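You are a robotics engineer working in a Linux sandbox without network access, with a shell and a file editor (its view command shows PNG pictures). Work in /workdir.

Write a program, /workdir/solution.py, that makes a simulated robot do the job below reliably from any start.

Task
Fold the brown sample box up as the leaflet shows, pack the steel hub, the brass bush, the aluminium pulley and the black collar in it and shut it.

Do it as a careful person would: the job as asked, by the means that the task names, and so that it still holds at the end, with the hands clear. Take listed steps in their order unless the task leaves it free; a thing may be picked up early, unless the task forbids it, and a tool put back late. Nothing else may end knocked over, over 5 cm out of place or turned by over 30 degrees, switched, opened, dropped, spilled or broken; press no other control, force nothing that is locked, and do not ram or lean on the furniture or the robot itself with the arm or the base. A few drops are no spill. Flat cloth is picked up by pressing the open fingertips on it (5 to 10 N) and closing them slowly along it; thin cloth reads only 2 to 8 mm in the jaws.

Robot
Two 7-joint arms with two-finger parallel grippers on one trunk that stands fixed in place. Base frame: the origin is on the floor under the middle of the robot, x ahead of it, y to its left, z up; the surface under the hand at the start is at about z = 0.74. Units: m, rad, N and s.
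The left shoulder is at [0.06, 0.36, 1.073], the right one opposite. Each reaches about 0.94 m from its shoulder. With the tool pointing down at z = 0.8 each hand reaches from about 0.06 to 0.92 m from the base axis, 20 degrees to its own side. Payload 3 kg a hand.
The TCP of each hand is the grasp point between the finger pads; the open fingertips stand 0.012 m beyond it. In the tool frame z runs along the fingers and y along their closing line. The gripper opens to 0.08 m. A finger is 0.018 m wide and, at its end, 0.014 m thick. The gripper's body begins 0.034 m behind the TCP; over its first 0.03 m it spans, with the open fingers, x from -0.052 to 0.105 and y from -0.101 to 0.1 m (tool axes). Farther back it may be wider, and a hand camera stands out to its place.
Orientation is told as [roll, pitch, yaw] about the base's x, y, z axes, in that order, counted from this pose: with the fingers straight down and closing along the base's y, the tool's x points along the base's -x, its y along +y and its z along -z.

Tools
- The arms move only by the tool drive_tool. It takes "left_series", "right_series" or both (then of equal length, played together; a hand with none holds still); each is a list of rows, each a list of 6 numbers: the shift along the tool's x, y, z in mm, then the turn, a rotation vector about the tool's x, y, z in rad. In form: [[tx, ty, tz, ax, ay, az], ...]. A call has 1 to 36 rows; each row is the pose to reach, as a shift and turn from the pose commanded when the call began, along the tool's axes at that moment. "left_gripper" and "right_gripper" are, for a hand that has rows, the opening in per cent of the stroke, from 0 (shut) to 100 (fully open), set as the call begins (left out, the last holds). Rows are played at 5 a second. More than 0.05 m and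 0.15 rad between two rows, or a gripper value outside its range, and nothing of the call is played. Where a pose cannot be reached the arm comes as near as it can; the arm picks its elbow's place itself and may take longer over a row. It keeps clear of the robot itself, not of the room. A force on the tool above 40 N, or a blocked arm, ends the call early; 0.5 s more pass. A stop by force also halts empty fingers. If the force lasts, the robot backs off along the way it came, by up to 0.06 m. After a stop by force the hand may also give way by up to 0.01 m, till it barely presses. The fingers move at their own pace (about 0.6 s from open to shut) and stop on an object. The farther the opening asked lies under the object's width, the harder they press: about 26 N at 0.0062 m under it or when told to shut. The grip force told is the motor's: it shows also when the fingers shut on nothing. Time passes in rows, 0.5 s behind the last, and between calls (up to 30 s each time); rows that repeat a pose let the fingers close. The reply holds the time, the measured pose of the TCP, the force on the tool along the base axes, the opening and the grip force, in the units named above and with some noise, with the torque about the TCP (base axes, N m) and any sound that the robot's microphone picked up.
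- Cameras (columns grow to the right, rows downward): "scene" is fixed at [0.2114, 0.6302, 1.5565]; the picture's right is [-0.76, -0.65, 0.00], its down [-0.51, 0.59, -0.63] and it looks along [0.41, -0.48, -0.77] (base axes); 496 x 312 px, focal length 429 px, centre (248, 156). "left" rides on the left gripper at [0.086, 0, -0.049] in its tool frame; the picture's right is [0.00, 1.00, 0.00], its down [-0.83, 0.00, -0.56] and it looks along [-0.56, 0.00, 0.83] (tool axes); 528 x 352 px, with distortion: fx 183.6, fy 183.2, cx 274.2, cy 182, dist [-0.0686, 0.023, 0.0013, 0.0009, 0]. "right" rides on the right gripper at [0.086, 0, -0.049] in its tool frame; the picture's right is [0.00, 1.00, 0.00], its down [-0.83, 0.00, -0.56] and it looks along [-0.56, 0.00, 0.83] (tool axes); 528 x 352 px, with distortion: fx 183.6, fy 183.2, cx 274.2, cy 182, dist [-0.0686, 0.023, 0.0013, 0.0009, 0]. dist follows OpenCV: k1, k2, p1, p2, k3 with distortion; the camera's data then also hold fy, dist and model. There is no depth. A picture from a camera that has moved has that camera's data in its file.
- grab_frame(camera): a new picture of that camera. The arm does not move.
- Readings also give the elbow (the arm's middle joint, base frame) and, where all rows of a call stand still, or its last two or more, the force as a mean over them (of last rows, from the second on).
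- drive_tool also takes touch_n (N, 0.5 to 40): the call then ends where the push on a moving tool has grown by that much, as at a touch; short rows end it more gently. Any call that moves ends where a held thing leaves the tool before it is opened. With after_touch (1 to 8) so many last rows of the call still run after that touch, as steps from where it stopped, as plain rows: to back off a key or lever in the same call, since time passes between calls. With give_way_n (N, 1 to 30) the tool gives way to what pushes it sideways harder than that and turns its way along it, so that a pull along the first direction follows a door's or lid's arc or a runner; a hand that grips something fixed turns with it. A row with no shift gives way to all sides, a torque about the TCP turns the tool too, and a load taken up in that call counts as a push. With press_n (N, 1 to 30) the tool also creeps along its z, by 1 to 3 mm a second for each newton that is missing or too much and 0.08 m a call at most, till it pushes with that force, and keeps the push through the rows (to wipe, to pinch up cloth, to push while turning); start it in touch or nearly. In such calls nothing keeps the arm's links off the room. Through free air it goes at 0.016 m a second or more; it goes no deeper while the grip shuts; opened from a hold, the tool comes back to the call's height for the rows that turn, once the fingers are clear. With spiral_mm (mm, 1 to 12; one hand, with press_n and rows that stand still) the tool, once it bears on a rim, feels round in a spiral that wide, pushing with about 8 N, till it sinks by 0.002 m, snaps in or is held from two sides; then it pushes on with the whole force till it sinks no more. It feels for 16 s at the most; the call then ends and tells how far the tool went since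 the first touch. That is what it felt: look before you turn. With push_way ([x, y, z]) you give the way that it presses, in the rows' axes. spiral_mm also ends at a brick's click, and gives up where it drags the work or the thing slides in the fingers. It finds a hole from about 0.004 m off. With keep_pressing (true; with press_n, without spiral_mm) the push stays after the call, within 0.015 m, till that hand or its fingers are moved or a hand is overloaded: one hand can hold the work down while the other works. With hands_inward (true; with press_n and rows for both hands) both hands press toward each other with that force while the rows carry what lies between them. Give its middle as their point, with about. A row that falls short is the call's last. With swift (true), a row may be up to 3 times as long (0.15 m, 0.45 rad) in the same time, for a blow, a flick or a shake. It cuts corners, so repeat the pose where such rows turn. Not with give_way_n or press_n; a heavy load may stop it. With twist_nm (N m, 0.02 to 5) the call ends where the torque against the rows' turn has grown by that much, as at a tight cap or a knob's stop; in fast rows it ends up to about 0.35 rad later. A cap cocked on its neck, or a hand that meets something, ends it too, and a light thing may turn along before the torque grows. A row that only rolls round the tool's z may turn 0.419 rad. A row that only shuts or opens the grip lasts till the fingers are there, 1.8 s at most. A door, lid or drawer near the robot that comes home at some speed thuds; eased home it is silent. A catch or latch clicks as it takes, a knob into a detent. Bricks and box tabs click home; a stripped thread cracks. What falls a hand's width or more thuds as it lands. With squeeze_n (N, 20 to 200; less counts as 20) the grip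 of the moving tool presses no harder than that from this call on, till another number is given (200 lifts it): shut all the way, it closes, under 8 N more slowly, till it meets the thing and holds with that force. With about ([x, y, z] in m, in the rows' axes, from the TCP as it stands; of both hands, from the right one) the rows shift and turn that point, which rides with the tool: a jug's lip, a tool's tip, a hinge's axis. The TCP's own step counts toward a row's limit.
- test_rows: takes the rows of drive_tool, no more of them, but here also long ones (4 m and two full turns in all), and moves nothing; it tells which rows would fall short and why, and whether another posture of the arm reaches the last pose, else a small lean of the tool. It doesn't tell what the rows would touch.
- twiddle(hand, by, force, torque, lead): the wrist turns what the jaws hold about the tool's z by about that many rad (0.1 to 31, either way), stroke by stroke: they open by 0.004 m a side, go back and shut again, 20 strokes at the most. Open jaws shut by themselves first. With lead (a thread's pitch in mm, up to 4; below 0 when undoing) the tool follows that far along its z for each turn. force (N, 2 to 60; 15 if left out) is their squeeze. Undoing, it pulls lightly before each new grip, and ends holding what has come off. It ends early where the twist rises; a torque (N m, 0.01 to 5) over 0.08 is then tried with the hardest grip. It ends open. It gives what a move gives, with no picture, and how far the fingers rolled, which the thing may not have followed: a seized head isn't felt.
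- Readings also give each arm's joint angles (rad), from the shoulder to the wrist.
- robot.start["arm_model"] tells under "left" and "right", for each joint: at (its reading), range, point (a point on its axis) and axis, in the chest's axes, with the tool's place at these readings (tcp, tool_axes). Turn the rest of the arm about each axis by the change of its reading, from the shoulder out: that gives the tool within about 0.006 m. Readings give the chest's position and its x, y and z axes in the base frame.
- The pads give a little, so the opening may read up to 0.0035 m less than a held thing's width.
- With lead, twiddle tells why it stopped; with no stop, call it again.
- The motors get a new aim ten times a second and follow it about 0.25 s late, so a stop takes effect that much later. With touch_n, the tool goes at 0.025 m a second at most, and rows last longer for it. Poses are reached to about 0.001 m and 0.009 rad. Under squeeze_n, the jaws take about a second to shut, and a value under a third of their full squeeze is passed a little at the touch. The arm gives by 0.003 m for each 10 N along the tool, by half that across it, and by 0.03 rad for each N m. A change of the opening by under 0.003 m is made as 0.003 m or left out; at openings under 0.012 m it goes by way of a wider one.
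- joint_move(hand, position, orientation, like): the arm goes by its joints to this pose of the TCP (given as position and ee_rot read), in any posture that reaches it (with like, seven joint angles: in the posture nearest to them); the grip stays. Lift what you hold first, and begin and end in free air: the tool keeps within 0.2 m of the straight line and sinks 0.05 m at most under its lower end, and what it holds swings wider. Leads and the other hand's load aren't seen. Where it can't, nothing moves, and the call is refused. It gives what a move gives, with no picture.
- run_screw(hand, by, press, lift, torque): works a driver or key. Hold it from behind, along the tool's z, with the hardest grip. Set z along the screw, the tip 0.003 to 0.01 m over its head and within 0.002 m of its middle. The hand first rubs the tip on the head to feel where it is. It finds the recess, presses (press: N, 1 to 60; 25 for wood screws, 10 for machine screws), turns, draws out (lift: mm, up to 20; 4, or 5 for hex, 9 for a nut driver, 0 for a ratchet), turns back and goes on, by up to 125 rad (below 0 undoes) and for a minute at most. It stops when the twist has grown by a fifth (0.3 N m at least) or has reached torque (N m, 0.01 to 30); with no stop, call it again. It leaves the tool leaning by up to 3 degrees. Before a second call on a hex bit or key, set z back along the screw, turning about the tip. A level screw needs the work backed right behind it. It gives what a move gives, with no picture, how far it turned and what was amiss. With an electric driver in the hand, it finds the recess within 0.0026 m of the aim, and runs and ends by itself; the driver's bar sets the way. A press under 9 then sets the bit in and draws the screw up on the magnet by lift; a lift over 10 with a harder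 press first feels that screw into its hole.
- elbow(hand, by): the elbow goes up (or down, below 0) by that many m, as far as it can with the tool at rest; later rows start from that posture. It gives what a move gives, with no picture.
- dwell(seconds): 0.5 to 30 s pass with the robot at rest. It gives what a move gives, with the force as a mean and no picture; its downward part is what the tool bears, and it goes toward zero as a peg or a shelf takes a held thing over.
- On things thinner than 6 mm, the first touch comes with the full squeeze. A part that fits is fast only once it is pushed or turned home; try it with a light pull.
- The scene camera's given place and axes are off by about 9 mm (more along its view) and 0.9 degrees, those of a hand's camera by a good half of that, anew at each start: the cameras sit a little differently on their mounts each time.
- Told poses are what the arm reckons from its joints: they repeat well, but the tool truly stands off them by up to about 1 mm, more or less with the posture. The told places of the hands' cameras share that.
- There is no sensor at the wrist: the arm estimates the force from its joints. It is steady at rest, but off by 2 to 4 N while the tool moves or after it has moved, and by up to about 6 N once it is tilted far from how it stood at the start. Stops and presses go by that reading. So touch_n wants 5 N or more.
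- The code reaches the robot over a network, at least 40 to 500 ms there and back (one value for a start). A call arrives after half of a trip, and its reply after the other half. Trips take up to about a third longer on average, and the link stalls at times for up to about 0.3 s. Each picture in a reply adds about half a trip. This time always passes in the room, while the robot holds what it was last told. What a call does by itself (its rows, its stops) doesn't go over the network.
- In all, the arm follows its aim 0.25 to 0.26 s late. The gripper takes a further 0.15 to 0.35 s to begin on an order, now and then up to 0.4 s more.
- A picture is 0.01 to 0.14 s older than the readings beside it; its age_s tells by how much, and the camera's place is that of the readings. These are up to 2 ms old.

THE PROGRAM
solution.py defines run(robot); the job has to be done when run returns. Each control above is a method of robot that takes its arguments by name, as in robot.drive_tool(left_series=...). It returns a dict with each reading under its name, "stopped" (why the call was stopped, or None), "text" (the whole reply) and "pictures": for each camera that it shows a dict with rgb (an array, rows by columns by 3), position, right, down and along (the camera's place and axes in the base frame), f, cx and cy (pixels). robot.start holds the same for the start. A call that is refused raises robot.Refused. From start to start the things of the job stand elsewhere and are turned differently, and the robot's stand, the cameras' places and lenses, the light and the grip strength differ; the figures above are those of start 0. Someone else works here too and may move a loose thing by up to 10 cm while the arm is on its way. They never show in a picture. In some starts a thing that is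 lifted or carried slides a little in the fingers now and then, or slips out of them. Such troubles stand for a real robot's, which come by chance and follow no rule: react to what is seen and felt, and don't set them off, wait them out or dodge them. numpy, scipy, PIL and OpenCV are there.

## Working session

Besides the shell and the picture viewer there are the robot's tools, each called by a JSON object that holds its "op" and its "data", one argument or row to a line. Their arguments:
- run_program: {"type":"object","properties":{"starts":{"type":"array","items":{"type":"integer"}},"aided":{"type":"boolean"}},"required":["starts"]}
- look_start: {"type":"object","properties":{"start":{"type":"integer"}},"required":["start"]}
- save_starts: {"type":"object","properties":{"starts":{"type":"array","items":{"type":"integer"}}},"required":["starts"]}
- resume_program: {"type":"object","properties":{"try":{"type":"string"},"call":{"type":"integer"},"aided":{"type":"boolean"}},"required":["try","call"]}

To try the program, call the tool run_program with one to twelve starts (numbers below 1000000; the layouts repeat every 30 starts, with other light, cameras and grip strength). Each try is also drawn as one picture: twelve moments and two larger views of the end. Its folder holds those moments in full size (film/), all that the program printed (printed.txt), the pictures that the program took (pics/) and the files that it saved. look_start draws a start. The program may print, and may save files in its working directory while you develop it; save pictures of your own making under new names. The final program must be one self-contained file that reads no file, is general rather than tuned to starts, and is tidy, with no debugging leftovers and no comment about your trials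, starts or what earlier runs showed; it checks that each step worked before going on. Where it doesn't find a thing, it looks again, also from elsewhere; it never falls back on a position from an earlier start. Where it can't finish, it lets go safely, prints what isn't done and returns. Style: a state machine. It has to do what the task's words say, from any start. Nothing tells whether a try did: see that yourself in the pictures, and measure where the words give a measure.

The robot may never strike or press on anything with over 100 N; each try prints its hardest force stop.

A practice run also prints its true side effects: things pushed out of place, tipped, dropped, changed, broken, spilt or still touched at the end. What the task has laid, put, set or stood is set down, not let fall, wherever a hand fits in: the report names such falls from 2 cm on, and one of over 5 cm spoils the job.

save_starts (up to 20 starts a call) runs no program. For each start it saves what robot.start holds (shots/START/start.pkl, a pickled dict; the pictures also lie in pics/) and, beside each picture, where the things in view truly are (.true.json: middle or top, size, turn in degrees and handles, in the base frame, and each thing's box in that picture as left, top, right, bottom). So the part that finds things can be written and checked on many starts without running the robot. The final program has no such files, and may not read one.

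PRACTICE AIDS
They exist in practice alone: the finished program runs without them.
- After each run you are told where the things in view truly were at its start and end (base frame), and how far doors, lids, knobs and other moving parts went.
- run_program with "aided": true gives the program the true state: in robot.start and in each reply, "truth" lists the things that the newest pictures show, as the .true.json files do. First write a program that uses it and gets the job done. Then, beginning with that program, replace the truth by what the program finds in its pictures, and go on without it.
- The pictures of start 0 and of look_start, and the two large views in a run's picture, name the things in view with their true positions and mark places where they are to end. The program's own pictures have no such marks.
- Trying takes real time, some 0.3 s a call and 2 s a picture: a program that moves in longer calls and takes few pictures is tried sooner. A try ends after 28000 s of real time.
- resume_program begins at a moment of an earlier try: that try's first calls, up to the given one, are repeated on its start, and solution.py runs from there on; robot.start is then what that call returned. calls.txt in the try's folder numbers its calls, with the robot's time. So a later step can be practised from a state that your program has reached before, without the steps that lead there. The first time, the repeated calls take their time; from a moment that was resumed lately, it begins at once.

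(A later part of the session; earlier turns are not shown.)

{"op": "run_program", "data": {
  "starts": [57,39,33,87,42,43,45,46,48,49,52,53],
  "aided": true
}}

```text
start 57: the program ran to its end; ended at 1662 s after 702 calls; force stops 0; side effects: none; picture: runs/115_start57/film.png
truly, at the start (base frame, m): brown sample box middle [0.406, 0.177, 0.741], turned -3.0 degrees; steel hub middle [0.633, -0.035, 0.75], turned 87.0 degrees; brown sample box inside top [0.406, 0.179, 0.743], turned -3.0 degrees; brass bush middle [0.509, -0.021, 0.75], turned -91.0 degrees; aluminium pulley middle [0.534, -0.157, 0.75], turned -110.0 degrees; black collar middle [0.435, -0.1, 0.748], turned 109.0 degrees; brown sample box right side middle [0.516, 0.171, 0.741], turned to 0.0 degrees (shut 90.0, open 0.0); brown sample box right back ear middle [0.522, 0.271, 0.741], turned to 0.0 degrees (shut 90.0, open 0.0); brown sample box back wall middle [0.412, 0.278, 0.741], turned to -0.0 degrees (shut 90.0, open 0.0); brown sample box right front ear middle [0.51, 0.069, 0.741], turned to -0.0 degrees (shut 90.0, open 0.0); brown sample box right lid wing middle [0.518, 0.371, 0.741], turned to 0.0 degrees (shut 90.0, open 0.0); brown sample box front wall middle [0.4, 0.077, 0.741], turned to -0.0 degrees (shut 90.0, open 0.0); brown sample box lid middle [0.417, 0.373, 0.741], turned to 0.0 degrees (shut 90.0, open 0.0); brown sample box wall top middle [0.398, 0.049, 0.741], turned to -0.0 degrees (shut 90.0, open 0.0); leaflet middle [0.805, 0.237, 0.873], turned -91.0 degrees; brown sample box left side middle [0.295, 0.184, 0.741], turned to 0.0 degrees (shut 90.0, open 0.0)
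truly, at the end (base frame, m): brown sample box wall top middle [0.37, -0.198, 0.79], turned to 77.2 degrees (shut 90.0, open 0.0); brown sample box lid flap middle [0.374, -0.19, 0.772], turned to 87.7 degrees (shut 90.0, open 0.0); brown sample box lid middle [0.407, -0.126, 0.791], turned to 91.8 degrees (shut 90.0, open 0.0); brown sample box inner wall middle [0.372, -0.194, 0.767], turned to 101.7 degrees (shut 90.0, open 0.0); brown sample box front wall middle [0.368, -0.201, 0.766], turned to 89.6 degrees (shut 90.0, open 0.0); brown sample box right side middle [0.481, -0.172, 0.766], turned to 89.1 degrees (shut 90.0, open 0.0); brown sample box left lid wing middle [0.332, -0.092, 0.772], turned to 90.8 degrees (shut 90.0, open 0.0); brown sample box left side middle [0.326, -0.093, 0.766], turned to 89.1 degrees (shut 90.0, open 0.0); brown sample box back wall middle [0.438, -0.063, 0.766], turned to 87.3 degrees (shut 90.0, open 0.0)
truly, parts that move: brown sample box right side turns from 90 (shut) to 0 (open) degrees: 0 at the start, 0 to 143.6 on the way, 89.1 at the end; brown sample box right back ear turns from 90 (shut) to 0 (open) degrees: 0 at the start, -16.6 to 141.7 on the way, 89.5 at the end; brown sample box back wall turns from 90 (shut) to 0 (open) degrees: -0 at the start, -0.3 to 90.6 on the way, 87.3 at the end; brown sample box right front ear turns from 90 (shut) to 0 (open) degrees: -0 at the start, -16.3 to 140.3 on the way, 89.6 at the end; brown sample box right lid wing turns from 90 (shut) to 0 (open) degrees: 0 at the start, 0 to 157.9 on the way, 93.6 at the end; brown sample box front wall turns from 90 (shut) to 0 (open) degrees: -0 at the start, -0 to 91.5 on the way, 89.6 at the end; brown sample box lid turns from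 90 (shut) to 0 (open) degrees: 0 at the start, -0.3 to 91.8 on the way, 91.8 at the end; brown sample box wall top turns from 90 (shut) to 0 (open) degrees: -0 at the start, -0.2 to 79.4 on the way, 77.2 at the end
Setback while shutting the lid: the left and right hand could not get to its place
Setback while shutting the lid: the left and right hand could not get to its place
Setback while shutting the lid: the left and right hand could not get to its place
Setback while shutting the lid: the right hand could not get to its place
Setback while shutting the lid: the left and right hand could not get to its place
Not done: shutting the lid
[702] end Ls89 Rs89 Lf90 Rf90 Lb90 Rb90 F90 Top77 In102 B90 Lid92 Lw91 Rw94 Fl88 clicks2 [-35.   27.5  13. ] [36.5 27.5 13. ] [-34

start 39: the program ran to its end; ended at 2089 s after 822 calls; force stops 5, the hardest at 47 N; side effects: none; picture: runs/115_start39/film.png
truly, at the start (base frame, m): brown sample box middle [0.452, 0.194, 0.741], turned -25.0 degrees; steel hub middle [0.704, -0.157, 0.75], turned 147.0 degrees; brown sample box inside top [0.453, 0.195, 0.743], turned -25.0 degrees; brass bush middle [0.403, -0.143, 0.75], turned 119.0 degrees; aluminium pulley middle [0.577, -0.17, 0.75], turned 48.0 degrees; black collar middle [0.485, 0.004, 0.748], turned -44.0 degrees; brown sample box right back ear middle [0.595, 0.238, 0.741], turned to 0.0 degrees (shut 90.0, open 0.0); brown sample box right side middle [0.553, 0.147, 0.741], turned to 0.0 degrees (shut 90.0, open 0.0); brown sample box back wall middle [0.495, 0.285, 0.741], turned to -0.0 degrees (shut 90.0, open 0.0); leaflet middle [0.783, 0.212, 0.873], turned -102.0 degrees; brown sample box right lid wing middle [0.627, 0.332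, 0.741], turned to 0.0 degrees (shut 90.0, open 0.0); brown sample box lid middle [0.535, 0.372, 0.741], turned to 0.0 degrees (shut 90.0, open 0.0); brown sample box right front ear middle [0.509, 0.054, 0.741], turned to -0.0 degrees (shut 90.0, open 0.0); brown sample box front wall middle [0.41, 0.102, 0.741], turned to -0.0 degrees (shut 90.0, open 0.0); brown sample box left back ear middle [0.394, 0.331, 0.741], turned to 0.0 degrees (shut 90.0, open 0.0); brown sample box left side middle [0.352, 0.24, 0.741], turned to 0.0 degrees (shut 90.0, open 0.0)
truly, at the end (base frame, m): brown sample box middle [0.447, -0.081, 0.741], turned -31.0 degrees; steel hub middle [0.433, -0.039, 0.753], turned 147.0 degrees; brown sample box inside top [0.448, -0.08, 0.743], turned -31.0 degrees; brass bush middle [0.465, -0.124, 0.753], turned 105.0 degrees; aluminium pulley middle [0.402, -0.088, 0.753], turned 85.0 degrees; black collar middle [0.493, -0.075, 0.751], turned -95.0 degrees; brown sample box lid flap middle [0.529, 0.054, 0.917], turned to 59.3 degrees (shut 90.0, open 0.0); brown sample box left lid wing middle [0.442, 0.07, 0.845], turned to 89.4 degrees (shut 90.0, open 0.0); brown sample box lid middle [0.521, 0.041, 0.835], turned to 33.5 degrees (shut 90.0, open 0.0); brown sample box right lid wing middle [0.582, -0.014, 0.845], turned to 91.9 degrees (shut 90.0, open 0.0); brown sample box left back ear middle [0.435, 0.013, 0.765], turned to 87.4 degrees (shut 90.0, open 0.0); brown sample box back wall middle [0.497, 0.001, 0.755], turned to 34.3 degrees (shut 90.0, open 0.0); brown sample box right back ear middle [0.536, -0.048, 0.765], turned to 87.7 degrees (shut 90.0, open 0.0); brown sample box left side middle [0.373, -0.037, 0.766], turned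 to 91.4 degrees (shut 90.0, open 0.0); brown sample box wall top middle [0.409, -0.144, 0.79], turned to 77.9 degrees (shut 90.0, open 0.0); brown sample box front wall middle [0.407, -0.147, 0.766], turned to 89.6 degrees (shut 90.0, open 0.0)
truly, parts that move: brown sample box right back ear turns from 90 (shut) to 0 (open) degrees: 0 at the start, -20 to 141.6 on the way, 87.7 at the end; brown sample box right side turns from 90 (shut) to 0 (open) degrees: 0 at the start, 0 to 144.9 on the way, 91.6 at the end; brown sample box back wall turns from 90 (shut) to 0 (open) degrees: -0 at the start, -0.9 to 90.5 on the way, 34.3 at the end; brown sample box right lid wing turns from 90 (shut) to 0 (open) degrees: 0 at the start, 0 to 159.6 on the way, 91.9 at the end; brown sample box lid turns from 90 (shut) to 0 (open) degrees: 0 at the start, -0.3 to 63.5 on the way, 33.5 at the end; brown sample box right front ear turns from 90 (shut) to 0 (open) degrees: -0 at the start, -19.7 to 140.4 on the way, 89.6 at the end; brown sample box front wall turns from 90 (shut) to 0 (open) degrees: -0 at the start, -0.2 to 91.8 on the way, 89.6 at the end; brown sample box left back ear turns from 90 (shut) to 0 (open) degrees: 0 at the start, -17.6 to 142.3 on the way, 87.4 at the end
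Setback while folding the wings: the left hand could not get to its place
Setback while shutting the lid: stopped in row 8 (left hand): the force on the tool passed its limit at 43 N (the readings are fro
Setback while shutting the lid: stopped in row 23 (left hand): the force on the tool passed its limit at 43 N (the readings are fr
Setback while shutting the lid: stopped in row 22 (left hand): the force on the tool passed its limit at 40 N (the readings are fr
Setback while shutting the lid: stopped in row 11 (left hand): the force on the tool passed its limit at 43 N (the readings are fr
Setback while shutting the lid: stopped in row 21 (left hand): the force on the tool passed its limit at 47 N (the readings are fr
Not done: shutting the lid
[822] end Ls91 Rs92 Lf90 Rf90 Lb87 Rb88 F90 Top78 In101 B34 Lid34 Lw89 Rw92 Fl59 clicks2 [-33.7  29.2  13. ] [ 37.6 -27.1  13. ] [

start 33: the program ran to its end; ended at 1795 s after 696 calls; force stops 0; side effects: none; picture: runs/115_start33/film.png
truly, at the start (base frame, m): brown sample box middle [0.502, 0.18, 0.741], turned 19.0 degrees; steel hub middle [0.44, -0.061, 0.75], turned -78.0 degrees; brown sample box inside top [0.502, 0.182, 0.743], turned 19.0 degrees; brass bush middle [0.635, -0.007, 0.75], turned 103.0 degrees; aluminium pulley middle [0.655, -0.217, 0.75], turned 153.0 degrees; black collar middle [0.4, -0.27, 0.748], turned 99.0 degrees; brown sample box back wall middle [0.469, 0.275, 0.741], turned to -0.0 degrees (shut 90.0, open 0.0); brown sample box right side middle [0.607, 0.217, 0.741], turned to 0.0 degrees (shut 90.0, open 0.0); brown sample box right back ear middle [0.574, 0.311, 0.741], turned to 0.0 degrees (shut 90.0, open 0.0); brown sample box left side middle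 [0.398, 0.144, 0.741], turned to 0.0 degrees (shut 90.0, open 0.0); brown sample box left back ear middle [0.365, 0.239, 0.741], turned to 0.0 degrees (shut 90.0, open 0.0); brown sample box front wall middle [0.536, 0.085, 0.741], turned to -0.0 degrees (shut 90.0, open 0.0); brown sample box lid middle [0.438, 0.366, 0.741], turned to 0.0 degrees (shut 90.0, open 0.0); brown sample box wall top middle [0.545, 0.059, 0.741], turned to -0.0 degrees (shut 90.0, open 0.0); brown sample box right front ear middle [0.64, 0.12, 0.741], turned to -0.0 degrees (shut 90.0, open 0.0); brown sample box right lid wing middle [0.532, 0.401, 0.741], turned to 0.0 degrees (shut 90.0, open 0.0)
truly, at the end (base frame, m): brown sample box left lid wing middle [0.356, -0.086, 0.771], turned to 92.6 degrees (shut 90.0, open 0.0); brown sample box right lid wing middle [0.502, -0.155, 0.771], turned to 94.2 degrees (shut 90.0, open 0.0); brown sample box left side middle [0.349, -0.087, 0.766], turned to 89.3 degrees (shut 90.0, open 0.0); brown sample box right side middle [0.506, -0.161, 0.766], turned to 89.3 degrees (shut 90.0, open 0.0); brown sample box lid middle [0.43, -0.118, 0.789], turned to 93.0 degrees (shut 90.0, open 0.0); brown sample box back wall middle [0.46, -0.054, 0.766], turned to 87.4 degrees (shut 90.0, open 0.0); brown sample box wall top middle [0.396, -0.191, 0.79], turned to 78.8 degrees (shut 90.0, open 0.0); brown sample box inner wall middle [0.397, -0.187, 0.767], turned to 100.2 degrees (shut 90.0, open 0.0); brown sample box front wall middle [0.394, -0.194, 0.766], turned to 89.5 degrees (shut 90.0, open 0.0); leaflet middle [0.858, 0.172, 0.873], turned -76.0 degrees
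truly, parts that move: brown sample box back wall turns from 90 (shut) to 0 (open) degrees: -0 at the start, -0.9 to 90.5 on the way, 87.4 at the end; brown sample box right side turns from 90 (shut) to 0 (open) degrees: 0 at the start, 0 to 143.5 on the way, 89.3 at the end; brown sample box right back ear turns from 90 (shut) to 0 (open) degrees: 0 at the start, -16.5 to 140.7 on the way, 89.5 at the end; brown sample box left side turns from 90 (shut) to 0 (open) degrees: 0 at the start, 0 to 143.7 on the way, 89.3 at the end; brown sample box left back ear turns from 90 (shut) to 0 (open) degrees: 0 at the start, -16.9 to 141.5 on the way, 89.5 at the end; brown sample box front wall turns from 90 (shut) to 0 (open) degrees: -0 at the start, -0 to 91.4 on the way, 89.5 at the end; brown sample box lid turns from 90 (shut) to 0 (open) degrees: 0 at the start, -0.3 to 93 on the way, 93 at the end; brown sample box wall top turns from 90 (shut) to 0 (open) degrees: -0 at the start, -0.2 to 80 on the way, 78.8 at the end
Setback while packing the parts: stopped in row 5 (right hand): the held thing left the tool; the commanded pose is now the measur
Setback while packing the parts: stopped in row 5 (right hand): the held thing left the tool; the commanded pose is now the measur
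The box is folded, packed and shut.
[696] end Ls89 Rs89 Lf90 Rf90 Lb90 Rb90 F90 Top79 In100 B87 Lid93 Lw93 Rw94 Fl87 clicks2 [-50.3  -8.3  13. ] [ 34.7 -26.6  13. ] [

start 87: the program ran to its end; ended at 1827 s after 734 calls; force stops 1, the hardest at 40 N; side effects: none; picture: runs/115_start87/film.png
truly, at the start (base frame, m): brown sample box middle [0.406, 0.178, 0.741], turned -3.0 degrees; steel hub middle [0.633, -0.035, 0.75], turned 87.0 degrees; brown sample box inside top [0.406, 0.179, 0.743], turned -3.0 degrees; brass bush middle [0.509, -0.02, 0.75], turned -91.0 degrees; aluminium pulley middle [0.534, -0.157, 0.75], turned -110.0 degrees; black collar middle [0.435, -0.099, 0.748], turned 109.0 degrees; leaflet middle [0.804, 0.238, 0.873], turned -91.0 degrees; brown sample box right back ear middle [0.522, 0.271, 0.741], turned to 0.0 degrees (shut 90.0, open 0.0); brown sample box right side middle [0.516, 0.171, 0.741], turned to 0.0 degrees (shut 90.0, open 0.0); brown sample box right lid wing middle [0.517, 0.371, 0.741], turned to 0.0 degrees (shut 90.0, open 0.0); brown sample box back wall middle [0.412, 0.278, 0.741], turned to -0.0 degrees (shut 90.0, open 0.0); brown sample box right front ear middle [0.51, 0.069, 0.741], turned to -0.0 degrees (shut 90.0, open 0.0); brown sample box lid middle [0.417, 0.374, 0.741], turned to 0.0 degrees (shut 90.0, open 0.0); brown sample box front wall middle [0.4, 0.077, 0.741], turned to -0.0 degrees (shut 90.0, open 0.0); brown sample box lid flap middle [0.422, 0.464, 0.741], turned to 0.0 degrees (shut 90.0, open 0.0); brown sample box wall top middle [0.398, 0.05, 0.741], turned to -0.0 degrees (shut 90.0, open 0.0)
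truly, at the end (base frame, m): brown sample box left lid wing middle [0.333, -0.09, 0.771], turned to 90.2 degrees (shut 90.0, open 0.0); brown sample box right lid wing middle [0.478, -0.163, 0.771], turned to 94.2 degrees (shut 90.0, open 0.0); brown sample box left side middle [0.326, -0.092, 0.766], turned to 89.2 degrees (shut 90.0, open 0.0); brown sample box right side middle [0.482, -0.17, 0.766], turned to 89.2 degrees (shut 90.0, open 0.0); brown sample box lid middle [0.407, -0.124, 0.789], turned to 92.7 degrees (shut 90.0, open 0.0); brown sample box back wall middle [0.439, -0.061, 0.766], turned to 87.4 degrees (shut 90.0, open 0.0); brown sample box wall top middle [0.371, -0.196, 0.79], turned to 79.3 degrees (shut 90.0, open 0.0); brown sample box inner wall middle [0.373, -0.193, 0.767], turned to 99.7 degrees (shut 90.0, open 0.0); brown sample box front wall middle [0.369, -0.199, 0.766], turned to 89.5 degrees (shut 90.0, open 0.0)
truly, parts that move: brown sample box right back ear turns from 90 (shut) to 0 (open) degrees: 0 at the start, -21.6 to 140.9 on the way, 89.4 at the end; brown sample box right side turns from 90 (shut) to 0 (open) degrees: 0 at the start, 0 to 145.5 on the way, 89.2 at the end; brown sample box right lid wing turns from 90 (shut) to 0 (open) degrees: 0 at the start, 0 to 158.8 on the way, 94.2 at the end; brown sample box back wall turns from 90 (shut) to 0 (open) degrees: -0 at the start, -0.1 to 90.6 on the way, 87.4 at the end; brown sample box right front ear turns from 90 (shut) to 0 (open) degrees: -0 at the start, -21.3 to 141.8 on the way, 89.6 at the end; brown sample box lid turns from 90 (shut) to 0 (open) degrees: 0 at the start, -0.3 to 92.7 on the way, 92.7 at the end; brown sample box front wall turns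 from 90 (shut) to 0 (open) degrees: -0 at the start, -0 to 91.1 on the way, 89.5 at the end; brown sample box lid flap turns from 90 (shut) to 0 (open) degrees: 0 at the start, 0 to 103.3 on the way, 86.9 at the end
Setback while folding the sides up: stopped in row 3 (right hand): the force on the tool passed its limit at 40 N (the readings ar
Setback while packing the parts: stopped in row 5 (right hand): the held thing left the tool; the commanded pose is now the measur
The box is folded, packed and shut.
[734] end Ls89 Rs89 Lf90 Rf90 Lb90 Rb89 F90 Top79 In100 B87 Lid93 Lw90 Rw94 Fl87 clicks2 [-33.9  29.8  13. ] [ 36.5 -27.7  13. ] [

start 42: the program ran to its end; ended at 1606 s after 686 calls; force stops 0; side effects: none; picture: runs/115_start42/film.png
truly, at the start (base frame, m): brown sample box middle [0.564, 0.275, 0.741], turned 16.0 degrees; steel hub middle [0.447, -0.002, 0.75], turned 34.0 degrees; brown sample box inside top [0.564, 0.276, 0.743], turned 16.0 degrees; brass bush middle [0.623, -0.124, 0.75], turned -63.0 degrees; aluminium pulley middle [0.554, 0.001, 0.75], turned -21.0 degrees; black collar middle [0.766, -0.066, 0.748], turned 54.0 degrees; brown sample box left side middle [0.458, 0.244, 0.741], turned to 0.0 degrees (shut 90.0, open 0.0); brown sample box back wall middle [0.536, 0.371, 0.741], turned to -0.0 degrees (shut 90.0, open 0.0); brown sample box left back ear middle [0.43, 0.34, 0.741], turned to 0.0 degrees (shut 90.0, open 0.0); brown sample box front wall middle [0.593, 0.178, 0.741], turned to -0.0 degrees (shut 90.0, open 0.0); brown sample box left front ear middle [0.487, 0.145, 0.741], turned to -0.0 degrees (shut 90.0, open 0.0); brown sample box wall top middle [0.6, 0.152, 0.741], turned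 to -0.0 degrees (shut 90.0, open 0.0); brown sample box right side middle [0.67, 0.306, 0.741], turned to 0.0 degrees (shut 90.0, open 0.0); brown sample box right back ear middle [0.642, 0.402, 0.741], turned to 0.0 degrees (shut 90.0, open 0.0); brown sample box inner wall middle [0.608, 0.126, 0.741], turned to 0.0 degrees (shut 90.0, open 0.0); brown sample box lid middle [0.509, 0.463, 0.741], turned to 0.0 degrees (shut 90.0, open 0.0)
truly, at the end (base frame, m): brown sample box left lid wing middle [0.41, -0.095, 0.771], turned to 92.8 degrees (shut 90.0, open 0.0); brown sample box right lid wing middle [0.552, -0.173, 0.771], turned to 93.8 degrees (shut 90.0, open 0.0); brown sample box left side middle [0.402, -0.096, 0.766], turned to 89.3 degrees (shut 90.0, open 0.0); brown sample box right side middle [0.555, -0.179, 0.766], turned to 89.3 degrees (shut 90.0, open 0.0); brown sample box lid middle [0.482, -0.132, 0.789], turned to 92.9 degrees (shut 90.0, open 0.0); brown sample box back wall middle [0.516, -0.07, 0.766], turned to 87.4 degrees (shut 90.0, open 0.0); brown sample box wall top middle [0.444, -0.202, 0.79], turned to 79.8 degrees (shut 90.0, open 0.0); brown sample box lid flap middle [0.448, -0.195, 0.769], turned to 86.7 degrees (shut 90.0, open 0.0); brown sample box inner wall middle [0.445, -0.199, 0.767], turned to 99.2 degrees (shut 90.0, open 0.0); brown sample box front wall middle [0.442, -0.205, 0.766], turned to 89.5 degrees (shut 90.0, open 0.0)
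truly, parts that move: brown sample box left side turns from 90 (shut) to 0 (open) degrees: 0 at the start, 0 to 143.5 on the way, 89.3 at the end; brown sample box back wall turns from 90 (shut) to 0 (open) degrees: -0 at the start, -1 to 90.5 on the way, 87.4 at the end; brown sample box left back ear turns from 90 (shut) to 0 (open) degrees: 0 at the start, -16.5 to 143.2 on the way, 89.4 at the end; brown sample box front wall turns from 90 (shut) to 0 (open) degrees: -0 at the start, -0 to 91.6 on the way, 89.5 at the end; brown sample box left front ear turns from 90 (shut) to 0 (open) degrees: -0 at the start, -16.2 to 142.7 on the way, 89.6 at the end; brown sample box wall top turns from 90 (shut) to 0 (open) degrees: -0 at the start, -0.2 to 80.2 on the way, 79.8 at the end; brown sample box right side turns from 90 (shut) to 0 (open) degrees: 0 at the start, 0 to 142.4 on the way, 89.3 at the end; brown sample box right back ear turns from 90 (shut) to 0 (open) degrees: 0 at the start, -13.3 to 142.7 on the way, 89.4 at the end
The box is folded, packed and shut.
[686] end Ls89 Rs89 Lf90 Rf90 Lb89 Rb89 F90 Top80 In99 B87 Lid93 Lw93 Rw94 Fl87 clicks2 [-34.8  26.8  13. ] [ 37.6 -27.3  13. ] [-

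start 43: the program ran to its end; ended at 1720 s after 695 calls; force stops 0; side effects: none; picture: runs/115_start43/film.png
truly, at the start (base frame, m): brown sample box middle [0.508, 0.152, 0.741], turned 0.0 degrees; steel hub middle [0.575, -0.122, 0.75], turned 137.0 degrees; brown sample box inside top [0.508, 0.153, 0.743], turned 0.0 degrees; brass bush middle [0.431, -0.042, 0.75], turned -177.0 degrees; aluminium pulley middle [0.55, -0.25, 0.75], turned -21.0 degrees; black collar middle [0.46, -0.185, 0.748], turned 71.0 degrees; brown sample box right back ear middle [0.618, 0.252, 0.741], turned to 0.0 degrees (shut 90.0, open 0.0); brown sample box right side middle [0.619, 0.152, 0.741], turned to 0.0 degrees (shut 90.0, open 0.0); brown sample box back wall middle [0.508, 0.252, 0.741], turned to -0.0 degrees (shut 90.0, open 0.0); brown sample box right lid wing middle [0.608, 0.351, 0.741], turned to 0.0 degrees (shut 90.0, open 0.0); leaflet middle [0.846, 0.263, 0.873], turned -79.0 degrees; brown sample box lid middle [0.507, 0.348, 0.741], turned to 0.0 degrees (shut 90.0, open 0.0); brown sample box right front ear middle [0.619, 0.05, 0.741], turned to -0.0 degrees (shut 90.0, open 0.0); brown sample box left back ear middle [0.397, 0.251, 0.741], turned to 0.0 degrees (shut 90.0, open 0.0); brown sample box front wall middle [0.509, 0.051, 0.741], turned to -0.0 degrees (shut 90.0, open 0.0); brown sample box left side middle [0.398, 0.151, 0.741], turned to 0.0 degrees (shut 90.0, open 0.0)
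truly, at the end (base frame, m): brown sample box right lid wing middle [0.503, -0.155, 0.771], turned to 94.9 degrees (shut 90.0, open 0.0); brown sample box left lid wing middle [0.359, -0.082, 0.77], turned to 92.4 degrees (shut 90.0, open 0.0); brown sample box right side middle [0.507, -0.161, 0.766], turned to 89.2 degrees (shut 90.0, open 0.0); brown sample box left side middle [0.352, -0.082, 0.766], turned to 89.2 degrees (shut 90.0, open 0.0); brown sample box lid middle [0.433, -0.116, 0.789], turned to 91.9 degrees (shut 90.0, open 0.0); brown sample box back wall middle [0.465, -0.052, 0.766], turned to 88.6 degrees (shut 90.0, open 0.0); brown sample box wall top middle [0.397, -0.187, 0.79], turned to 77.6 degrees (shut 90.0, open 0.0); brown sample box inner wall middle [0.398, -0.184, 0.767], turned to 101.4 degrees (shut 90.0, open 0.0); brown sample box front wall middle [0.395, -0.19, 0.766], turned to 89.5 degrees (shut 90.0, open 0.0)
truly, parts that move: brown sample box right back ear turns from 90 (shut) to 0 (open) degrees: 0 at the start, -13.7 to 140.6 on the way, 89.5 at the end; brown sample box right side turns from 90 (shut) to 0 (open) degrees: 0 at the start, 0 to 142.6 on the way, 89.2 at the end; brown sample box back wall turns from 90 (shut) to 0 (open) degrees: -0 at the start, -0.9 to 90.5 on the way, 88.6 at the end; brown sample box right lid wing turns from 90 (shut) to 0 (open) degrees: 0 at the start, 0 to 159 on the way, 94.9 at the end; brown sample box lid turns from 90 (shut) to 0 (open) degrees: 0 at the start, -0.3 to 91.9 on the way, 91.9 at the end; brown sample box right front ear turns from 90 (shut) to 0 (open) degrees: -0 at the start, -13.4 to 142.5 on the way, 89.6 at the end; brown sample box left back ear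 turns from 90 (shut) to 0 (open) degrees: 0 at the start, -12.9 to 141.7 on the way, 89.5 at the end; brown sample box front wall turns from 90 (shut) to 0 (open) degrees: -0 at the start, -0.1 to 92.2 on the way, 89.5 at the end
The box is folded, packed and shut.
[695] end Ls89 Rs89 Lf90 Rf90 Lb90 Rb90 F90 Top78 In101 B89 Lid92 Lw92 Rw95 Fl88 clicks2 [-34.5  28.6  13. ] [37.5 28.  13. ] [-34

start 45: the program ran to its end; ended at 1686 s after 704 calls; force stops 0; side effects: none; picture: runs/115_start45/film.png
truly, at the start (base frame, m): brown sample box middle [0.517, 0.114, 0.741], turned -11.0 degrees; steel hub middle [0.611, -0.194, 0.75], turned 55.0 degrees; brown sample box inside top [0.518, 0.116, 0.743], turned -11.0 degrees; brass bush middle [0.686, 0.013, 0.75], turned -129.0 degrees; aluminium pulley middle [0.468, -0.209, 0.75], turned 175.0 degrees; black collar middle [0.622, -0.093, 0.748], turned -134.0 degrees; brown sample box right lid wing middle [0.655, 0.29, 0.741], turned to 0.0 degrees (shut 90.0, open 0.0); brown sample box lid middle [0.556, 0.307, 0.741], turned to 0.0 degrees (shut 90.0, open 0.0); brown sample box back wall middle [0.537, 0.213, 0.741], turned to -0.0 degrees (shut 90.0, open 0.0); brown sample box right back ear middle [0.645, 0.191, 0.741], turned to 0.0 degrees (shut 90.0, open 0.0); brown sample box inner wall middle [0.487, -0.038, 0.741], turned to 0.0 degrees (shut 90.0, open 0.0); brown sample box lid flap middle [0.573, 0.396, 0.741], turned to 0.0 degrees (shut 90.0, open 0.0); brown sample box wall top middle [0.492, -0.011, 0.741], turned to -0.0 degrees (shut 90.0, open 0.0); brown sample box left lid wing middle [0.458, 0.33, 0.741], turned to 0.0 degrees (shut 90.0, open 0.0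); leaflet middle [0.857, 0.298, 0.873], turned -106.0 degrees; brown sample box right side middle [0.626, 0.093, 0.741], turned to 0.0 degrees (shut 90.0, open 0.0)
truly, at the end (base frame, m): brown sample box left lid wing middle [0.402, -0.065, 0.771], turned to 92.4 degrees (shut 90.0, open 0.0); brown sample box right lid wing middle [0.551, -0.129, 0.771], turned to 93.6 degrees (shut 90.0, open 0.0); brown sample box left side middle [0.395, -0.066, 0.766], turned to 89.2 degrees (shut 90.0, open 0.0); brown sample box right side middle [0.554, -0.135, 0.766], turned to 89.2 degrees (shut 90.0, open 0.0); brown sample box lid middle [0.478, -0.094, 0.789], turned to 92.7 degrees (shut 90.0, open 0.0); brown sample box back wall middle [0.505, -0.029, 0.766], turned to 87.4 degrees (shut 90.0, open 0.0); brown sample box wall top middle [0.446, -0.168, 0.79], turned to 80.6 degrees (shut 90.0, open 0.0); brown sample box lid flap middle [0.449, -0.161, 0.77], turned to 86.9 degrees (shut 90.0, open 0.0); brown sample box inner wall middle [0.447, -0.165, 0.767], turned to 98.5 degrees (shut 90.0, open 0.0); brown sample box front wall middle [0.444, -0.171, 0.766], turned to 89.5 degrees (shut 90.0, open 0.0)
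truly, parts that move: brown sample box right lid wing turns from 90 (shut) to 0 (open) degrees: 0 at the start, 0 to 157.7 on the way, 93.6 at the end; brown sample box lid turns from 90 (shut) to 0 (open) degrees: 0 at the start, -0.3 to 92.7 on the way, 92.7 at the end; brown sample box back wall turns from 90 (shut) to 0 (open) degrees: -0 at the start, -1 to 90.5 on the way, 87.4 at the end; brown sample box right back ear turns from 90 (shut) to 0 (open) degrees: 0 at the start, -17.8 to 141.9 on the way, 89.4 at the end; brown sample box inner wall turns from 90 (shut) to 0 (open) degrees: 0 at the start, 0 to 108.1 on the way, 98.5 at the end; brown sample box lid flap turns from 90 (shut) to 0 (open) degrees: 0 at the start, 0 to 101.3 on the way, 86.9 at the end; brown sample box wall top turns from 90 (shut) to 0 (open) degrees: -0 at the start, -0.2 to 80.6 on the way, 80.6 at the end; brown sample box left lid wing turns from 90 (shut) to 0 (open) degrees: 0 at the start, 0 to 155.5 on the way, 92.4 at the end
The box is folded, packed and shut.
[704] end Ls89 Rs89 Lf90 Rf90 Lb90 Rb89 F90 Top81 In98 B87 Lid93 Lw92 Rw94 Fl87 clicks2 [-33.8  28.9  13. ] [ 37.6 -28.7  13. ] [-

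start 46: the program ran to its end; ended at 1555 s after 698 calls; force stops 0; side effects: none; picture: runs/115_start46/film.png
truly, at the start (base frame, m): brown sample box middle [0.568, 0.277, 0.741], turned -7.0 degrees; steel hub middle [0.838, -0.129, 0.75], turned 172.0 degrees; brown sample box inside top [0.568, 0.278, 0.743], turned -7.0 degrees; brass bush middle [0.666, -0.1, 0.75], turned 51.0 degrees; aluminium pulley middle [0.679, -0.171, 0.75], turned 167.0 degrees; black collar middle [0.807, 0.081, 0.748], turned -126.0 degrees; brown sample box back wall middle [0.581, 0.376, 0.741], turned to -0.0 degrees (shut 90.0, open 0.0); brown sample box right back ear middle [0.691, 0.361, 0.741], turned to 0.0 degrees (shut 90.0, open 0.0); brown sample box right side middle [0.678, 0.262, 0.741], turned to 0.0 degrees (shut 90.0, open 0.0); brown sample box left back ear middle [0.472, 0.39, 0.741], turned to 0.0 degrees (shut 90.0, open 0.0); brown sample box left side middle [0.458, 0.291, 0.741], turned to 0.0 degrees (shut 90.0, open 0.0); brown sample box lid middle [0.594, 0.471, 0.741], turned to 0.0 degrees (shut 90.0, open 0.0); brown sample box front wall middle [0.555, 0.177, 0.741], turned to -0.0 degrees (shut 90.0, open 0.0); brown sample box right lid wing middle [0.694, 0.461, 0.741], turned to 0.0 degrees (shut 90.0, open 0.0); brown sample box inner wall middle [0.548, 0.123, 0.741], turned to 0.0 degrees (shut 90.0, open 0.0); brown sample box wall top middle [0.551, 0.149, 0.741], turned to -0.0 degrees (shut 90.0, open 0.0)
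truly, at the end (base frame, m): brown sample box middle [0.527, -0.129, 0.741], turned -29.0 degrees; steel hub middle [0.508, -0.088, 0.753], turned 122.0 degrees; brown sample box inside top [0.528, -0.128, 0.743], turned -29.0 degrees; brass bush middle [0.542, -0.172, 0.753], turned 121.0 degrees; aluminium pulley middle [0.482, -0.138, 0.753], turned 88.0 degrees; black collar middle [0.885, 0.128, 0.748], turned -125.0 degrees; brown sample box left lid wing middle [0.532, 0.046, 0.837], turned to 91.9 degrees (shut 90.0, open 0.0); brown sample box lid flap middle [0.632, 0.059, 0.889], turned to 57.6 degrees (shut 90.0, open 0.0)
truly, parts that move: brown sample box back wall turns from 90 (shut) to 0 (open) degrees: -0 at the start, -1 to 42.8 on the way, 42.2 at the end; brown sample box right back ear turns from 90 (shut) to 0 (open) degrees: 0 at the start, -11.7 to 142.6 on the way, 85 at the end; brown sample box right side turns from 90 (shut) to 0 (open) degrees: 0 at the start, 0 to 141.6 on the way, 88.8 at the end; brown sample box left back ear turns from 90 (shut) to 0 (open) degrees: 0 at the start, -13.3 to 142.4 on the way, 84.8 at the end; brown sample box left side turns from 90 (shut) to 0 (open) degrees: 0 at the start, 0 to 142.4 on the way, 88.6 at the end; brown sample box lid turns from 90 (shut) to 0 (open) degrees: 0 at the start, -0.3 to 11 on the way, -0.2 at the end; brown sample box front wall turns from 90 (shut) to 0 (open) degrees: -0 at the start, -0.1 to 92.1 on the way, 89.5 at the end; brown sample box right lid wing turns from 90 (shut) to 0 (open) degrees: 0 at the start, 0 to 158.4 on the way, 94.5 at the end
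Setback while packing the parts: a part was not found
Setback while packing the parts: a part was not found
Setback while packing the parts: a part was not found
Setback while packing the parts: a part was not found
Setback while packing the parts: a part was not found
Not done: packing the parts, shutting the lid
[698] end Ls89 Rs89 Lf90 Rf90 Lb85 Rb85 F90 Top79 In100 B44 Lw92 Rw94 Fl58 clicks2 [-36.5  26.6  13. ] [ 34.  -30.3  13. ] [-35.

start 48: the program ran to its end; ended at 1752 s after 658 calls; force stops 0; side effects: none; picture: runs/115_start48/film.png
truly, at the start (base frame, m): brown sample box middle [0.547, 0.159, 0.741], turned 11.0 degrees; steel hub middle [0.616, -0.334, 0.75], turned -52.0 degrees; brown sample box inside top [0.547, 0.16, 0.743], turned 11.0 degrees; brass bush middle [0.715, -0.135, 0.75], turned 71.0 degrees; aluminium pulley middle [0.603, -0.241, 0.75], turned 172.0 degrees; black collar middle [0.48, -0.101, 0.748], turned 61.0 degrees; brown sample box right side middle [0.656, 0.18, 0.741], turned to 0.0 degrees (shut 90.0, open 0.0); brown sample box right back ear middle [0.636, 0.278, 0.741], turned to 0.0 degrees (shut 90.0, open 0.0); brown sample box back wall middle [0.528, 0.258, 0.741], turned to -0.0 degrees (shut 90.0, open 0.0); brown sample box right front ear middle [0.675, 0.079, 0.741], turned to -0.0 degrees (shut 90.0, open 0.0); brown sample box front wall middle [0.566, 0.06, 0.741], turned to -0.0 degrees (shut 90.0, open 0.0); brown sample box right lid wing middle [0.608, 0.373, 0.741], turned to 0.0 degrees (shut 90.0, open 0.0); brown sample box lid middle [0.51, 0.351, 0.741], turned to 0.0 degrees (shut 90.0, open 0.0); brown sample box left side middle [0.438, 0.138, 0.741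], turned to 0.0 degrees (shut 90.0, open 0.0); brown sample box left back ear middle [0.42, 0.236, 0.741], turned to 0.0 degrees (shut 90.0, open 0.0); brown sample box wall top middle [0.571, 0.033, 0.741], turned to -0.0 degrees (shut 90.0, open 0.0)
truly, at the end (base frame, m): brown sample box left lid wing middle [0.358, -0.078, 0.771], turned to 94.1 degrees (shut 90.0, open 0.0); brown sample box right lid wing middle [0.499, -0.156, 0.771], turned to 94.7 degrees (shut 90.0, open 0.0); brown sample box left side middle [0.35, -0.079, 0.766], turned to 89.3 degrees (shut 90.0, open 0.0); brown sample box right side middle [0.502, -0.163, 0.766], turned to 89.3 degrees (shut 90.0, open 0.0); brown sample box lid middle [0.43, -0.115, 0.789], turned to 93.1 degrees (shut 90.0, open 0.0); brown sample box back wall middle [0.464, -0.053, 0.766], turned to 87.4 degrees (shut 90.0, open 0.0); brown sample box wall top middle [0.391, -0.185, 0.79], turned to 79.6 degrees (shut 90.0, open 0.0); brown sample box inner wall middle [0.393, -0.182, 0.767], turned to 99.4 degrees (shut 90.0, open 0.0); brown sample box front wall middle [0.389, -0.188, 0.766], turned to 89.5 degrees (shut 90.0, open 0.0)
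truly, parts that move: brown sample box right side turns from 90 (shut) to 0 (open) degrees: 0 at the start, 0 to 142.3 on the way, 89.3 at the end; brown sample box right back ear turns from 90 (shut) to 0 (open) degrees: 0 at the start, -13.1 to 143 on the way, 89.4 at the end; brown sample box back wall turns from 90 (shut) to 0 (open) degrees: -0 at the start, -0.9 to 90.6 on the way, 87.4 at the end; brown sample box right front ear turns from 90 (shut) to 0 (open) degrees: -0 at the start, -12.8 to 139.9 on the way, 89.6 at the end; brown sample box front wall turns from 90 (shut) to 0 (open) degrees: -0 at the start, -0.1 to 92.1 on the way, 89.5 at the end; brown sample box right lid wing turns from 90 (shut) to 0 (open) degrees: 0 at the start, 0 to 159 on the way, 94.7 at the end; brown sample box lid turns from 90 (shut) to 0 (open) degrees: 0 at the start, -0.3 to 93.1 on the way, 93.1 at the end; brown sample box left side turns from 90 (shut) to 0 (open) degrees: 0 at the start, 0 to 141.7 on the way, 89.3 at the end
The box is folded, packed and shut.
[658] end Ls89 Rs89 Lf90 Rf90 Lb89 Rb89 F90 Top80 In99 B87 Lid93 Lw94 Rw95 Fl87 clicks2 [-33.8  28.2  13. ] [ 38.8 -28.8  13. ] [-

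start 49: the program ran to its end; ended at 1654 s after 712 calls; force stops 0; side effects: none; picture: runs/115_start49/film.png
truly, at the start (base frame, m): brown sample box middle [0.628, 0.237, 0.741], turned -10.0 degrees; steel hub middle [0.551, 0.0, 0.75], turned 159.0 degrees; brown sample box inside top [0.628, 0.239, 0.743], turned -10.0 degrees; brass bush middle [0.655, -0.061, 0.75], turned -64.0 degrees; aluminium pulley middle [0.536, -0.088, 0.75], turned -105.0 degrees; black collar middle [0.642, -0.253, 0.748], turned 153.0 degrees; brown sample box back wall middle [0.644, 0.336, 0.741], turned to -0.0 degrees (shut 90.0, open 0.0); brown sample box right side middle [0.737, 0.219, 0.741], turned to 0.0 degrees (shut 90.0, open 0.0); brown sample box right back ear middle [0.753, 0.318, 0.741], turned to 0.0 degrees (shut 90.0, open 0.0); brown sample box front wall middle [0.611, 0.138, 0.741], turned to -0.0 degrees (shut 90.0, open 0.0); brown sample box left side middle [0.518, 0.255, 0.741], turned to 0.0 degrees (shut 90.0, open 0.0); brown sample box wall top middle [0.606, 0.111, 0.741], turned to -0.0 degrees (shut 90.0, open 0.0); brown sample box left back ear middle [0.535, 0.354, 0.741], turned to 0.0 degrees (shut 90.0, open 0.0); brown sample box right front ear middle [0.72, 0.118, 0.741], turned to -0.0 degrees (shut 90.0, open 0.0); leaflet middle [0.922, 0.218, 0.873], turned -96.0 degrees; brown sample box inner wall middle [0.602, 0.084, 0.741], turned to 0.0 degrees (shut 90.0, open 0.0)
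truly, at the end (base frame, m): brown sample box left lid wing middle [0.458, -0.098, 0.771], turned to 92.3 degrees (shut 90.0, open 0.0); brown sample box right lid wing middle [0.601, -0.173, 0.771], turned to 94.5 degrees (shut 90.0, open 0.0); brown sample box left side middle [0.452, -0.097, 0.766], turned to 89.2 degrees (shut 90.0, open 0.0); brown sample box right side middle [0.605, -0.178, 0.766], turned to 89.2 degrees (shut 90.0, open 0.0); brown sample box lid middle [0.531, -0.133, 0.789], turned to 91.0 degrees (shut 90.0, open 0.0); brown sample box back wall middle [0.564, -0.07, 0.766], turned to 89.3 degrees (shut 90.0, open 0.0); brown sample box wall top middle [0.494, -0.203, 0.79], turned to 78.6 degrees (shut 90.0, open 0.0); brown sample box inner wall middle [0.496, -0.199, 0.767], turned to 100.4 degrees (shut 90.0, open 0.0); brown sample box front wall middle [0.493, -0.206, 0.766], turned to 89.5 degrees (shut 90.0, open 0.0)
truly, parts that move: brown sample box back wall turns from 90 (shut) to 0 (open) degrees: -0 at the start, -1 to 90.5 on the way, 89.3 at the end; brown sample box right side turns from 90 (shut) to 0 (open) degrees: 0 at the start, 0 to 143.4 on the way, 89.2 at the end; brown sample box right back ear turns from 90 (shut) to 0 (open) degrees: 0 at the start, -16.2 to 142.2 on the way, 89.5 at the end; brown sample box front wall turns from 90 (shut) to 0 (open) degrees: -0 at the start, -0 to 91.3 on the way, 89.5 at the end; brown sample box left side turns from 90 (shut) to 0 (open) degrees: 0 at the start, 0 to 143.8 on the way, 89.2 at the end; brown sample box wall top turns from 90 (shut) to 0 (open) degrees: -0 at the start, -0.2 to 79.8 on the way, 78.6 at the end; brown sample box left back ear turns from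 90 (shut) to 0 (open) degrees: 0 at the start, -17.3 to 142.3 on the way, 89.5 at the end; brown sample box right front ear turns from 90 (shut) to 0 (open) degrees: -0 at the start, -15.8 to 140.4 on the way, 89.6 at the end
The box is folded, packed and shut.
[712] end Ls89 Rs89 Lf90 Rf90 Lb90 Rb90 F90 Top79 In100 B89 Lid91 Lw92 Rw94 Fl89 clicks2 [-33.6  28.2  13. ] [ 38.3 -26.5  13. ] [

start 52: the program ran to its end; ended at 1913 s after 716 calls; force stops 0; side effects: none; picture: runs/115_start52/film.png
truly, at the start (base frame, m): brown sample box middle [0.548, 0.173, 0.741], turned -3.0 degrees; steel hub middle [0.46, -0.19, 0.75], turned 139.0 degrees; brown sample box inside top [0.548, 0.175, 0.743], turned -3.0 degrees; brass bush middle [0.571, -0.04, 0.75], turned 149.0 degrees; aluminium pulley middle [0.649, -0.061, 0.75], turned 46.0 degrees; black collar middle [0.419, -0.019, 0.748], turned -56.0 degrees; brown sample box right side middle [0.659, 0.168, 0.741], turned to 0.0 degrees (shut 90.0, open 0.0); brown sample box back wall middle [0.553, 0.274, 0.741], turned to -0.0 degrees (shut 90.0, open 0.0); brown sample box right back ear middle [0.663, 0.268, 0.741], turned to 0.0 degrees (shut 90.0, open 0.0); brown sample box front wall middle [0.543, 0.072, 0.741], turned to -0.0 degrees (shut 90.0, open 0.0); brown sample box right front ear middle [0.654, 0.065, 0.741], turned to -0.0 degrees (shut 90.0, open 0.0); brown sample box left side middle [0.438, 0.178, 0.741], turned to 0.0 degrees (shut 90.0, open 0.0); brown sample box wall top middle [0.542, 0.045, 0.741], turned to -0.0 degrees (shut 90.0, open 0.0); brown sample box left back ear middle [0.443, 0.278, 0.741], turned to 0.0 degrees (shut 90.0, open 0.0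); brown sample box lid middle [0.558, 0.369, 0.741], turned to 0.0 degrees (shut 90.0, open 0.0); brown sample box inner wall middle [0.541, 0.018, 0.741], turned to 0.0 degrees (shut 90.0, open 0.0)
truly, at the end (base frame, m): brown sample box right lid wing middle [0.571, -0.174, 0.771], turned to 94.0 degrees (shut 90.0, open 0.0); brown sample box left lid wing middle [0.427, -0.099, 0.771], turned to 91.6 degrees (shut 90.0, open 0.0); brown sample box right side middle [0.575, -0.18, 0.766], turned to 89.2 degrees (shut 90.0, open 0.0); brown sample box left side middle [0.421, -0.099, 0.766], turned to 89.2 degrees (shut 90.0, open 0.0); brown sample box lid middle [0.501, -0.134, 0.789], turned to 91.8 degrees (shut 90.0, open 0.0); brown sample box back wall middle [0.534, -0.071, 0.766], turned to 88.7 degrees (shut 90.0, open 0.0); brown sample box wall top middle [0.464, -0.205, 0.79], turned to 77.9 degrees (shut 90.0, open 0.0); brown sample box inner wall middle [0.466, -0.201, 0.767], turned to 101.1 degrees (shut 90.0, open 0.0); brown sample box front wall middle [0.462, -0.208, 0.766], turned to 89.5 degrees (shut 90.0, open 0.0); leaflet middle [0.888, 0.163, 0.873], turned -88.0 degrees
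truly, parts that move: brown sample box right side turns from 90 (shut) to 0 (open) degrees: 0 at the start, 0 to 143.9 on the way, 89.2 at the end; brown sample box back wall turns from 90 (shut) to 0 (open) degrees: -0 at the start, -1 to 90.5 on the way, 88.7 at the end; brown sample box right back ear turns from 90 (shut) to 0 (open) degrees: 0 at the start, -17.5 to 142.1 on the way, 89.5 at the end; brown sample box front wall turns from 90 (shut) to 0 (open) degrees: -0 at the start, -0 to 91.3 on the way, 89.5 at the end; brown sample box right front ear turns from 90 (shut) to 0 (open) degrees: -0 at the start, -17.1 to 141.2 on the way, 89.6 at the end; brown sample box left side turns from 90 (shut) to 0 (open) degrees: 0 at the start, 0 to 142.7 on the way, 89.2 at the end; brown sample box wall top turns from 90 (shut) to 0 (open) degrees: -0 at the start, -0.2 to 79.4 on the way, 77.9 at the end; brown sample box left back ear turns from 90 (shut) to 0 (open) degrees: 0 at the start, -13.9 to 142.5 on the way, 89.5 at the end
The box is folded, packed and shut.
[716] end Ls89 Rs89 Lf90 Rf90 Lb90 Rb90 F90 Top78 In101 B89 Lid92 Lw92 Rw94 Fl88 clicks2 [-35.5  25.8  13. ] [36.9 28.  13. ] [-29

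start 53: the program ran to its end; ended at 1879 s after 785 calls; force stops 2, the hardest at 41 N; side effects: none; picture: runs/115_start53/film.png
truly, at the start (base frame, m): brown sample box middle [0.538, 0.368, 0.741], turned 136.0 degrees; steel hub middle [0.425, -0.051, 0.75], turned -98.0 degrees; brown sample box inside top [0.537, 0.366, 0.743], turned 136.0 degrees; brass bush middle [0.492, -0.075, 0.75], turned -26.0 degrees; aluminium pulley middle [0.563, -0.062, 0.75], turned 84.0 degrees; black collar middle [0.729, -0.018, 0.748], turned -111.0 degrees; brown sample box back wall middle [0.468, 0.295, 0.741], turned to -0.0 degrees (shut 90.0, open 0.0); brown sample box right back ear middle [0.389, 0.371, 0.741], turned to 0.0 degrees (shut 90.0, open 0.0); brown sample box right side middle [0.458, 0.444, 0.741], turned to 0.0 degrees (shut 90.0, open 0.0); brown sample box lid middle [0.402, 0.226, 0.741], turned to 0.0 degrees (shut 90.0, open 0.0); brown sample box right lid wing middle [0.328, 0.293, 0.741], turned to 0.0 degrees (shut 90.0, open 0.0); brown sample box left back ear middle [0.549, 0.219, 0.741], turned to 0.0 degrees (shut 90.0, open 0.0); brown sample box front wall middle [0.608, 0.44, 0.741], turned to -0.0 degrees (shut 90.0, open 0.0); brown sample box left side middle [0.618, 0.291, 0.741], turned to 0.0 degrees (shut 90.0, open 0.0); brown sample box right front ear middle [0.529, 0.518, 0.741], turned to -0.0 degrees (shut 90.0, open 0.0); brown sample box wall top middle [0.626, 0.46, 0.741], turned to -0.0 degrees (shut 90.0, open 0.0)
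truly, at the end (base frame, m): brown sample box right lid wing middle [0.501, -0.16, 0.771], turned to 93.5 degrees (shut 90.0, open 0.0); brown sample box left lid wing middle [0.359, -0.082, 0.771], turned to 92.0 degrees (shut 90.0, open 0.0); brown sample box right side middle [0.504, -0.166, 0.766], turned to 89.2 degrees (shut 90.0, open 0.0); brown sample box left side middle [0.352, -0.083, 0.766], turned to 89.2 degrees (shut 90.0, open 0.0); brown sample box lid middle [0.431, -0.118, 0.789], turned to 92.7 degrees (shut 90.0, open 0.0); brown sample box back wall middle [0.465, -0.056, 0.766], turned to 87.4 degrees (shut 90.0, open 0.0); brown sample box wall top middle [0.393, -0.189, 0.79], turned to 78.0 degrees (shut 90.0, open 0.0); brown sample box inner wall middle [0.394, -0.186, 0.767], turned to 100.9 degrees (shut 90.0, open 0.0); brown sample box front wall middle [0.391, -0.192, 0.766], turned to 89.5 degrees (shut 90.0, open 0.0)
truly, parts that move: brown sample box back wall turns from 90 (shut) to 0 (open) degrees: -0 at the start, -1 to 90.5 on the way, 87.4 at the end; brown sample box right back ear turns from 90 (shut) to 0 (open) degrees: 0 at the start, -16.3 to 141 on the way, 89.4 at the end; brown sample box right side turns from 90 (shut) to 0 (open) degrees: 0 at the start, 0 to 143.4 on the way, 89.2 at the end; brown sample box lid turns from 90 (shut) to 0 (open) degrees: 0 at the start, -0.3 to 92.7 on the way, 92.7 at the end; brown sample box right lid wing turns from 90 (shut) to 0 (open) degrees: 0 at the start, 0 to 157.5 on the way, 93.5 at the end; brown sample box left back ear turns from 90 (shut) to 0 (open) degrees: 0 at the start, -14.3 to 142.2 on the way, 89.5 at the end; brown sample box front wall turns from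 90 (shut) to 0 (open) degrees: -0 at the start, -0 to 91.8 on the way, 89.5 at the end; brown sample box left side turns from 90 (shut) to 0 (open) degrees: 0 at the start, 0 to 142.8 on the way, 89.2 at the end
Setback while locking the inner wall: stopped in row 1 (right hand): the force on the tool passed its limit at 40 N (the readings 
The box is folded, packed and shut.
[785] end Ls89 Rs89 Lf90 Rf90 Lb90 Rb89 F90 Top78 In101 B87 Lid93 Lw92 Rw94 Fl87 clicks2 [ 35.2 -29.1  13. ] [-35.8  27.8  13. ] [
```

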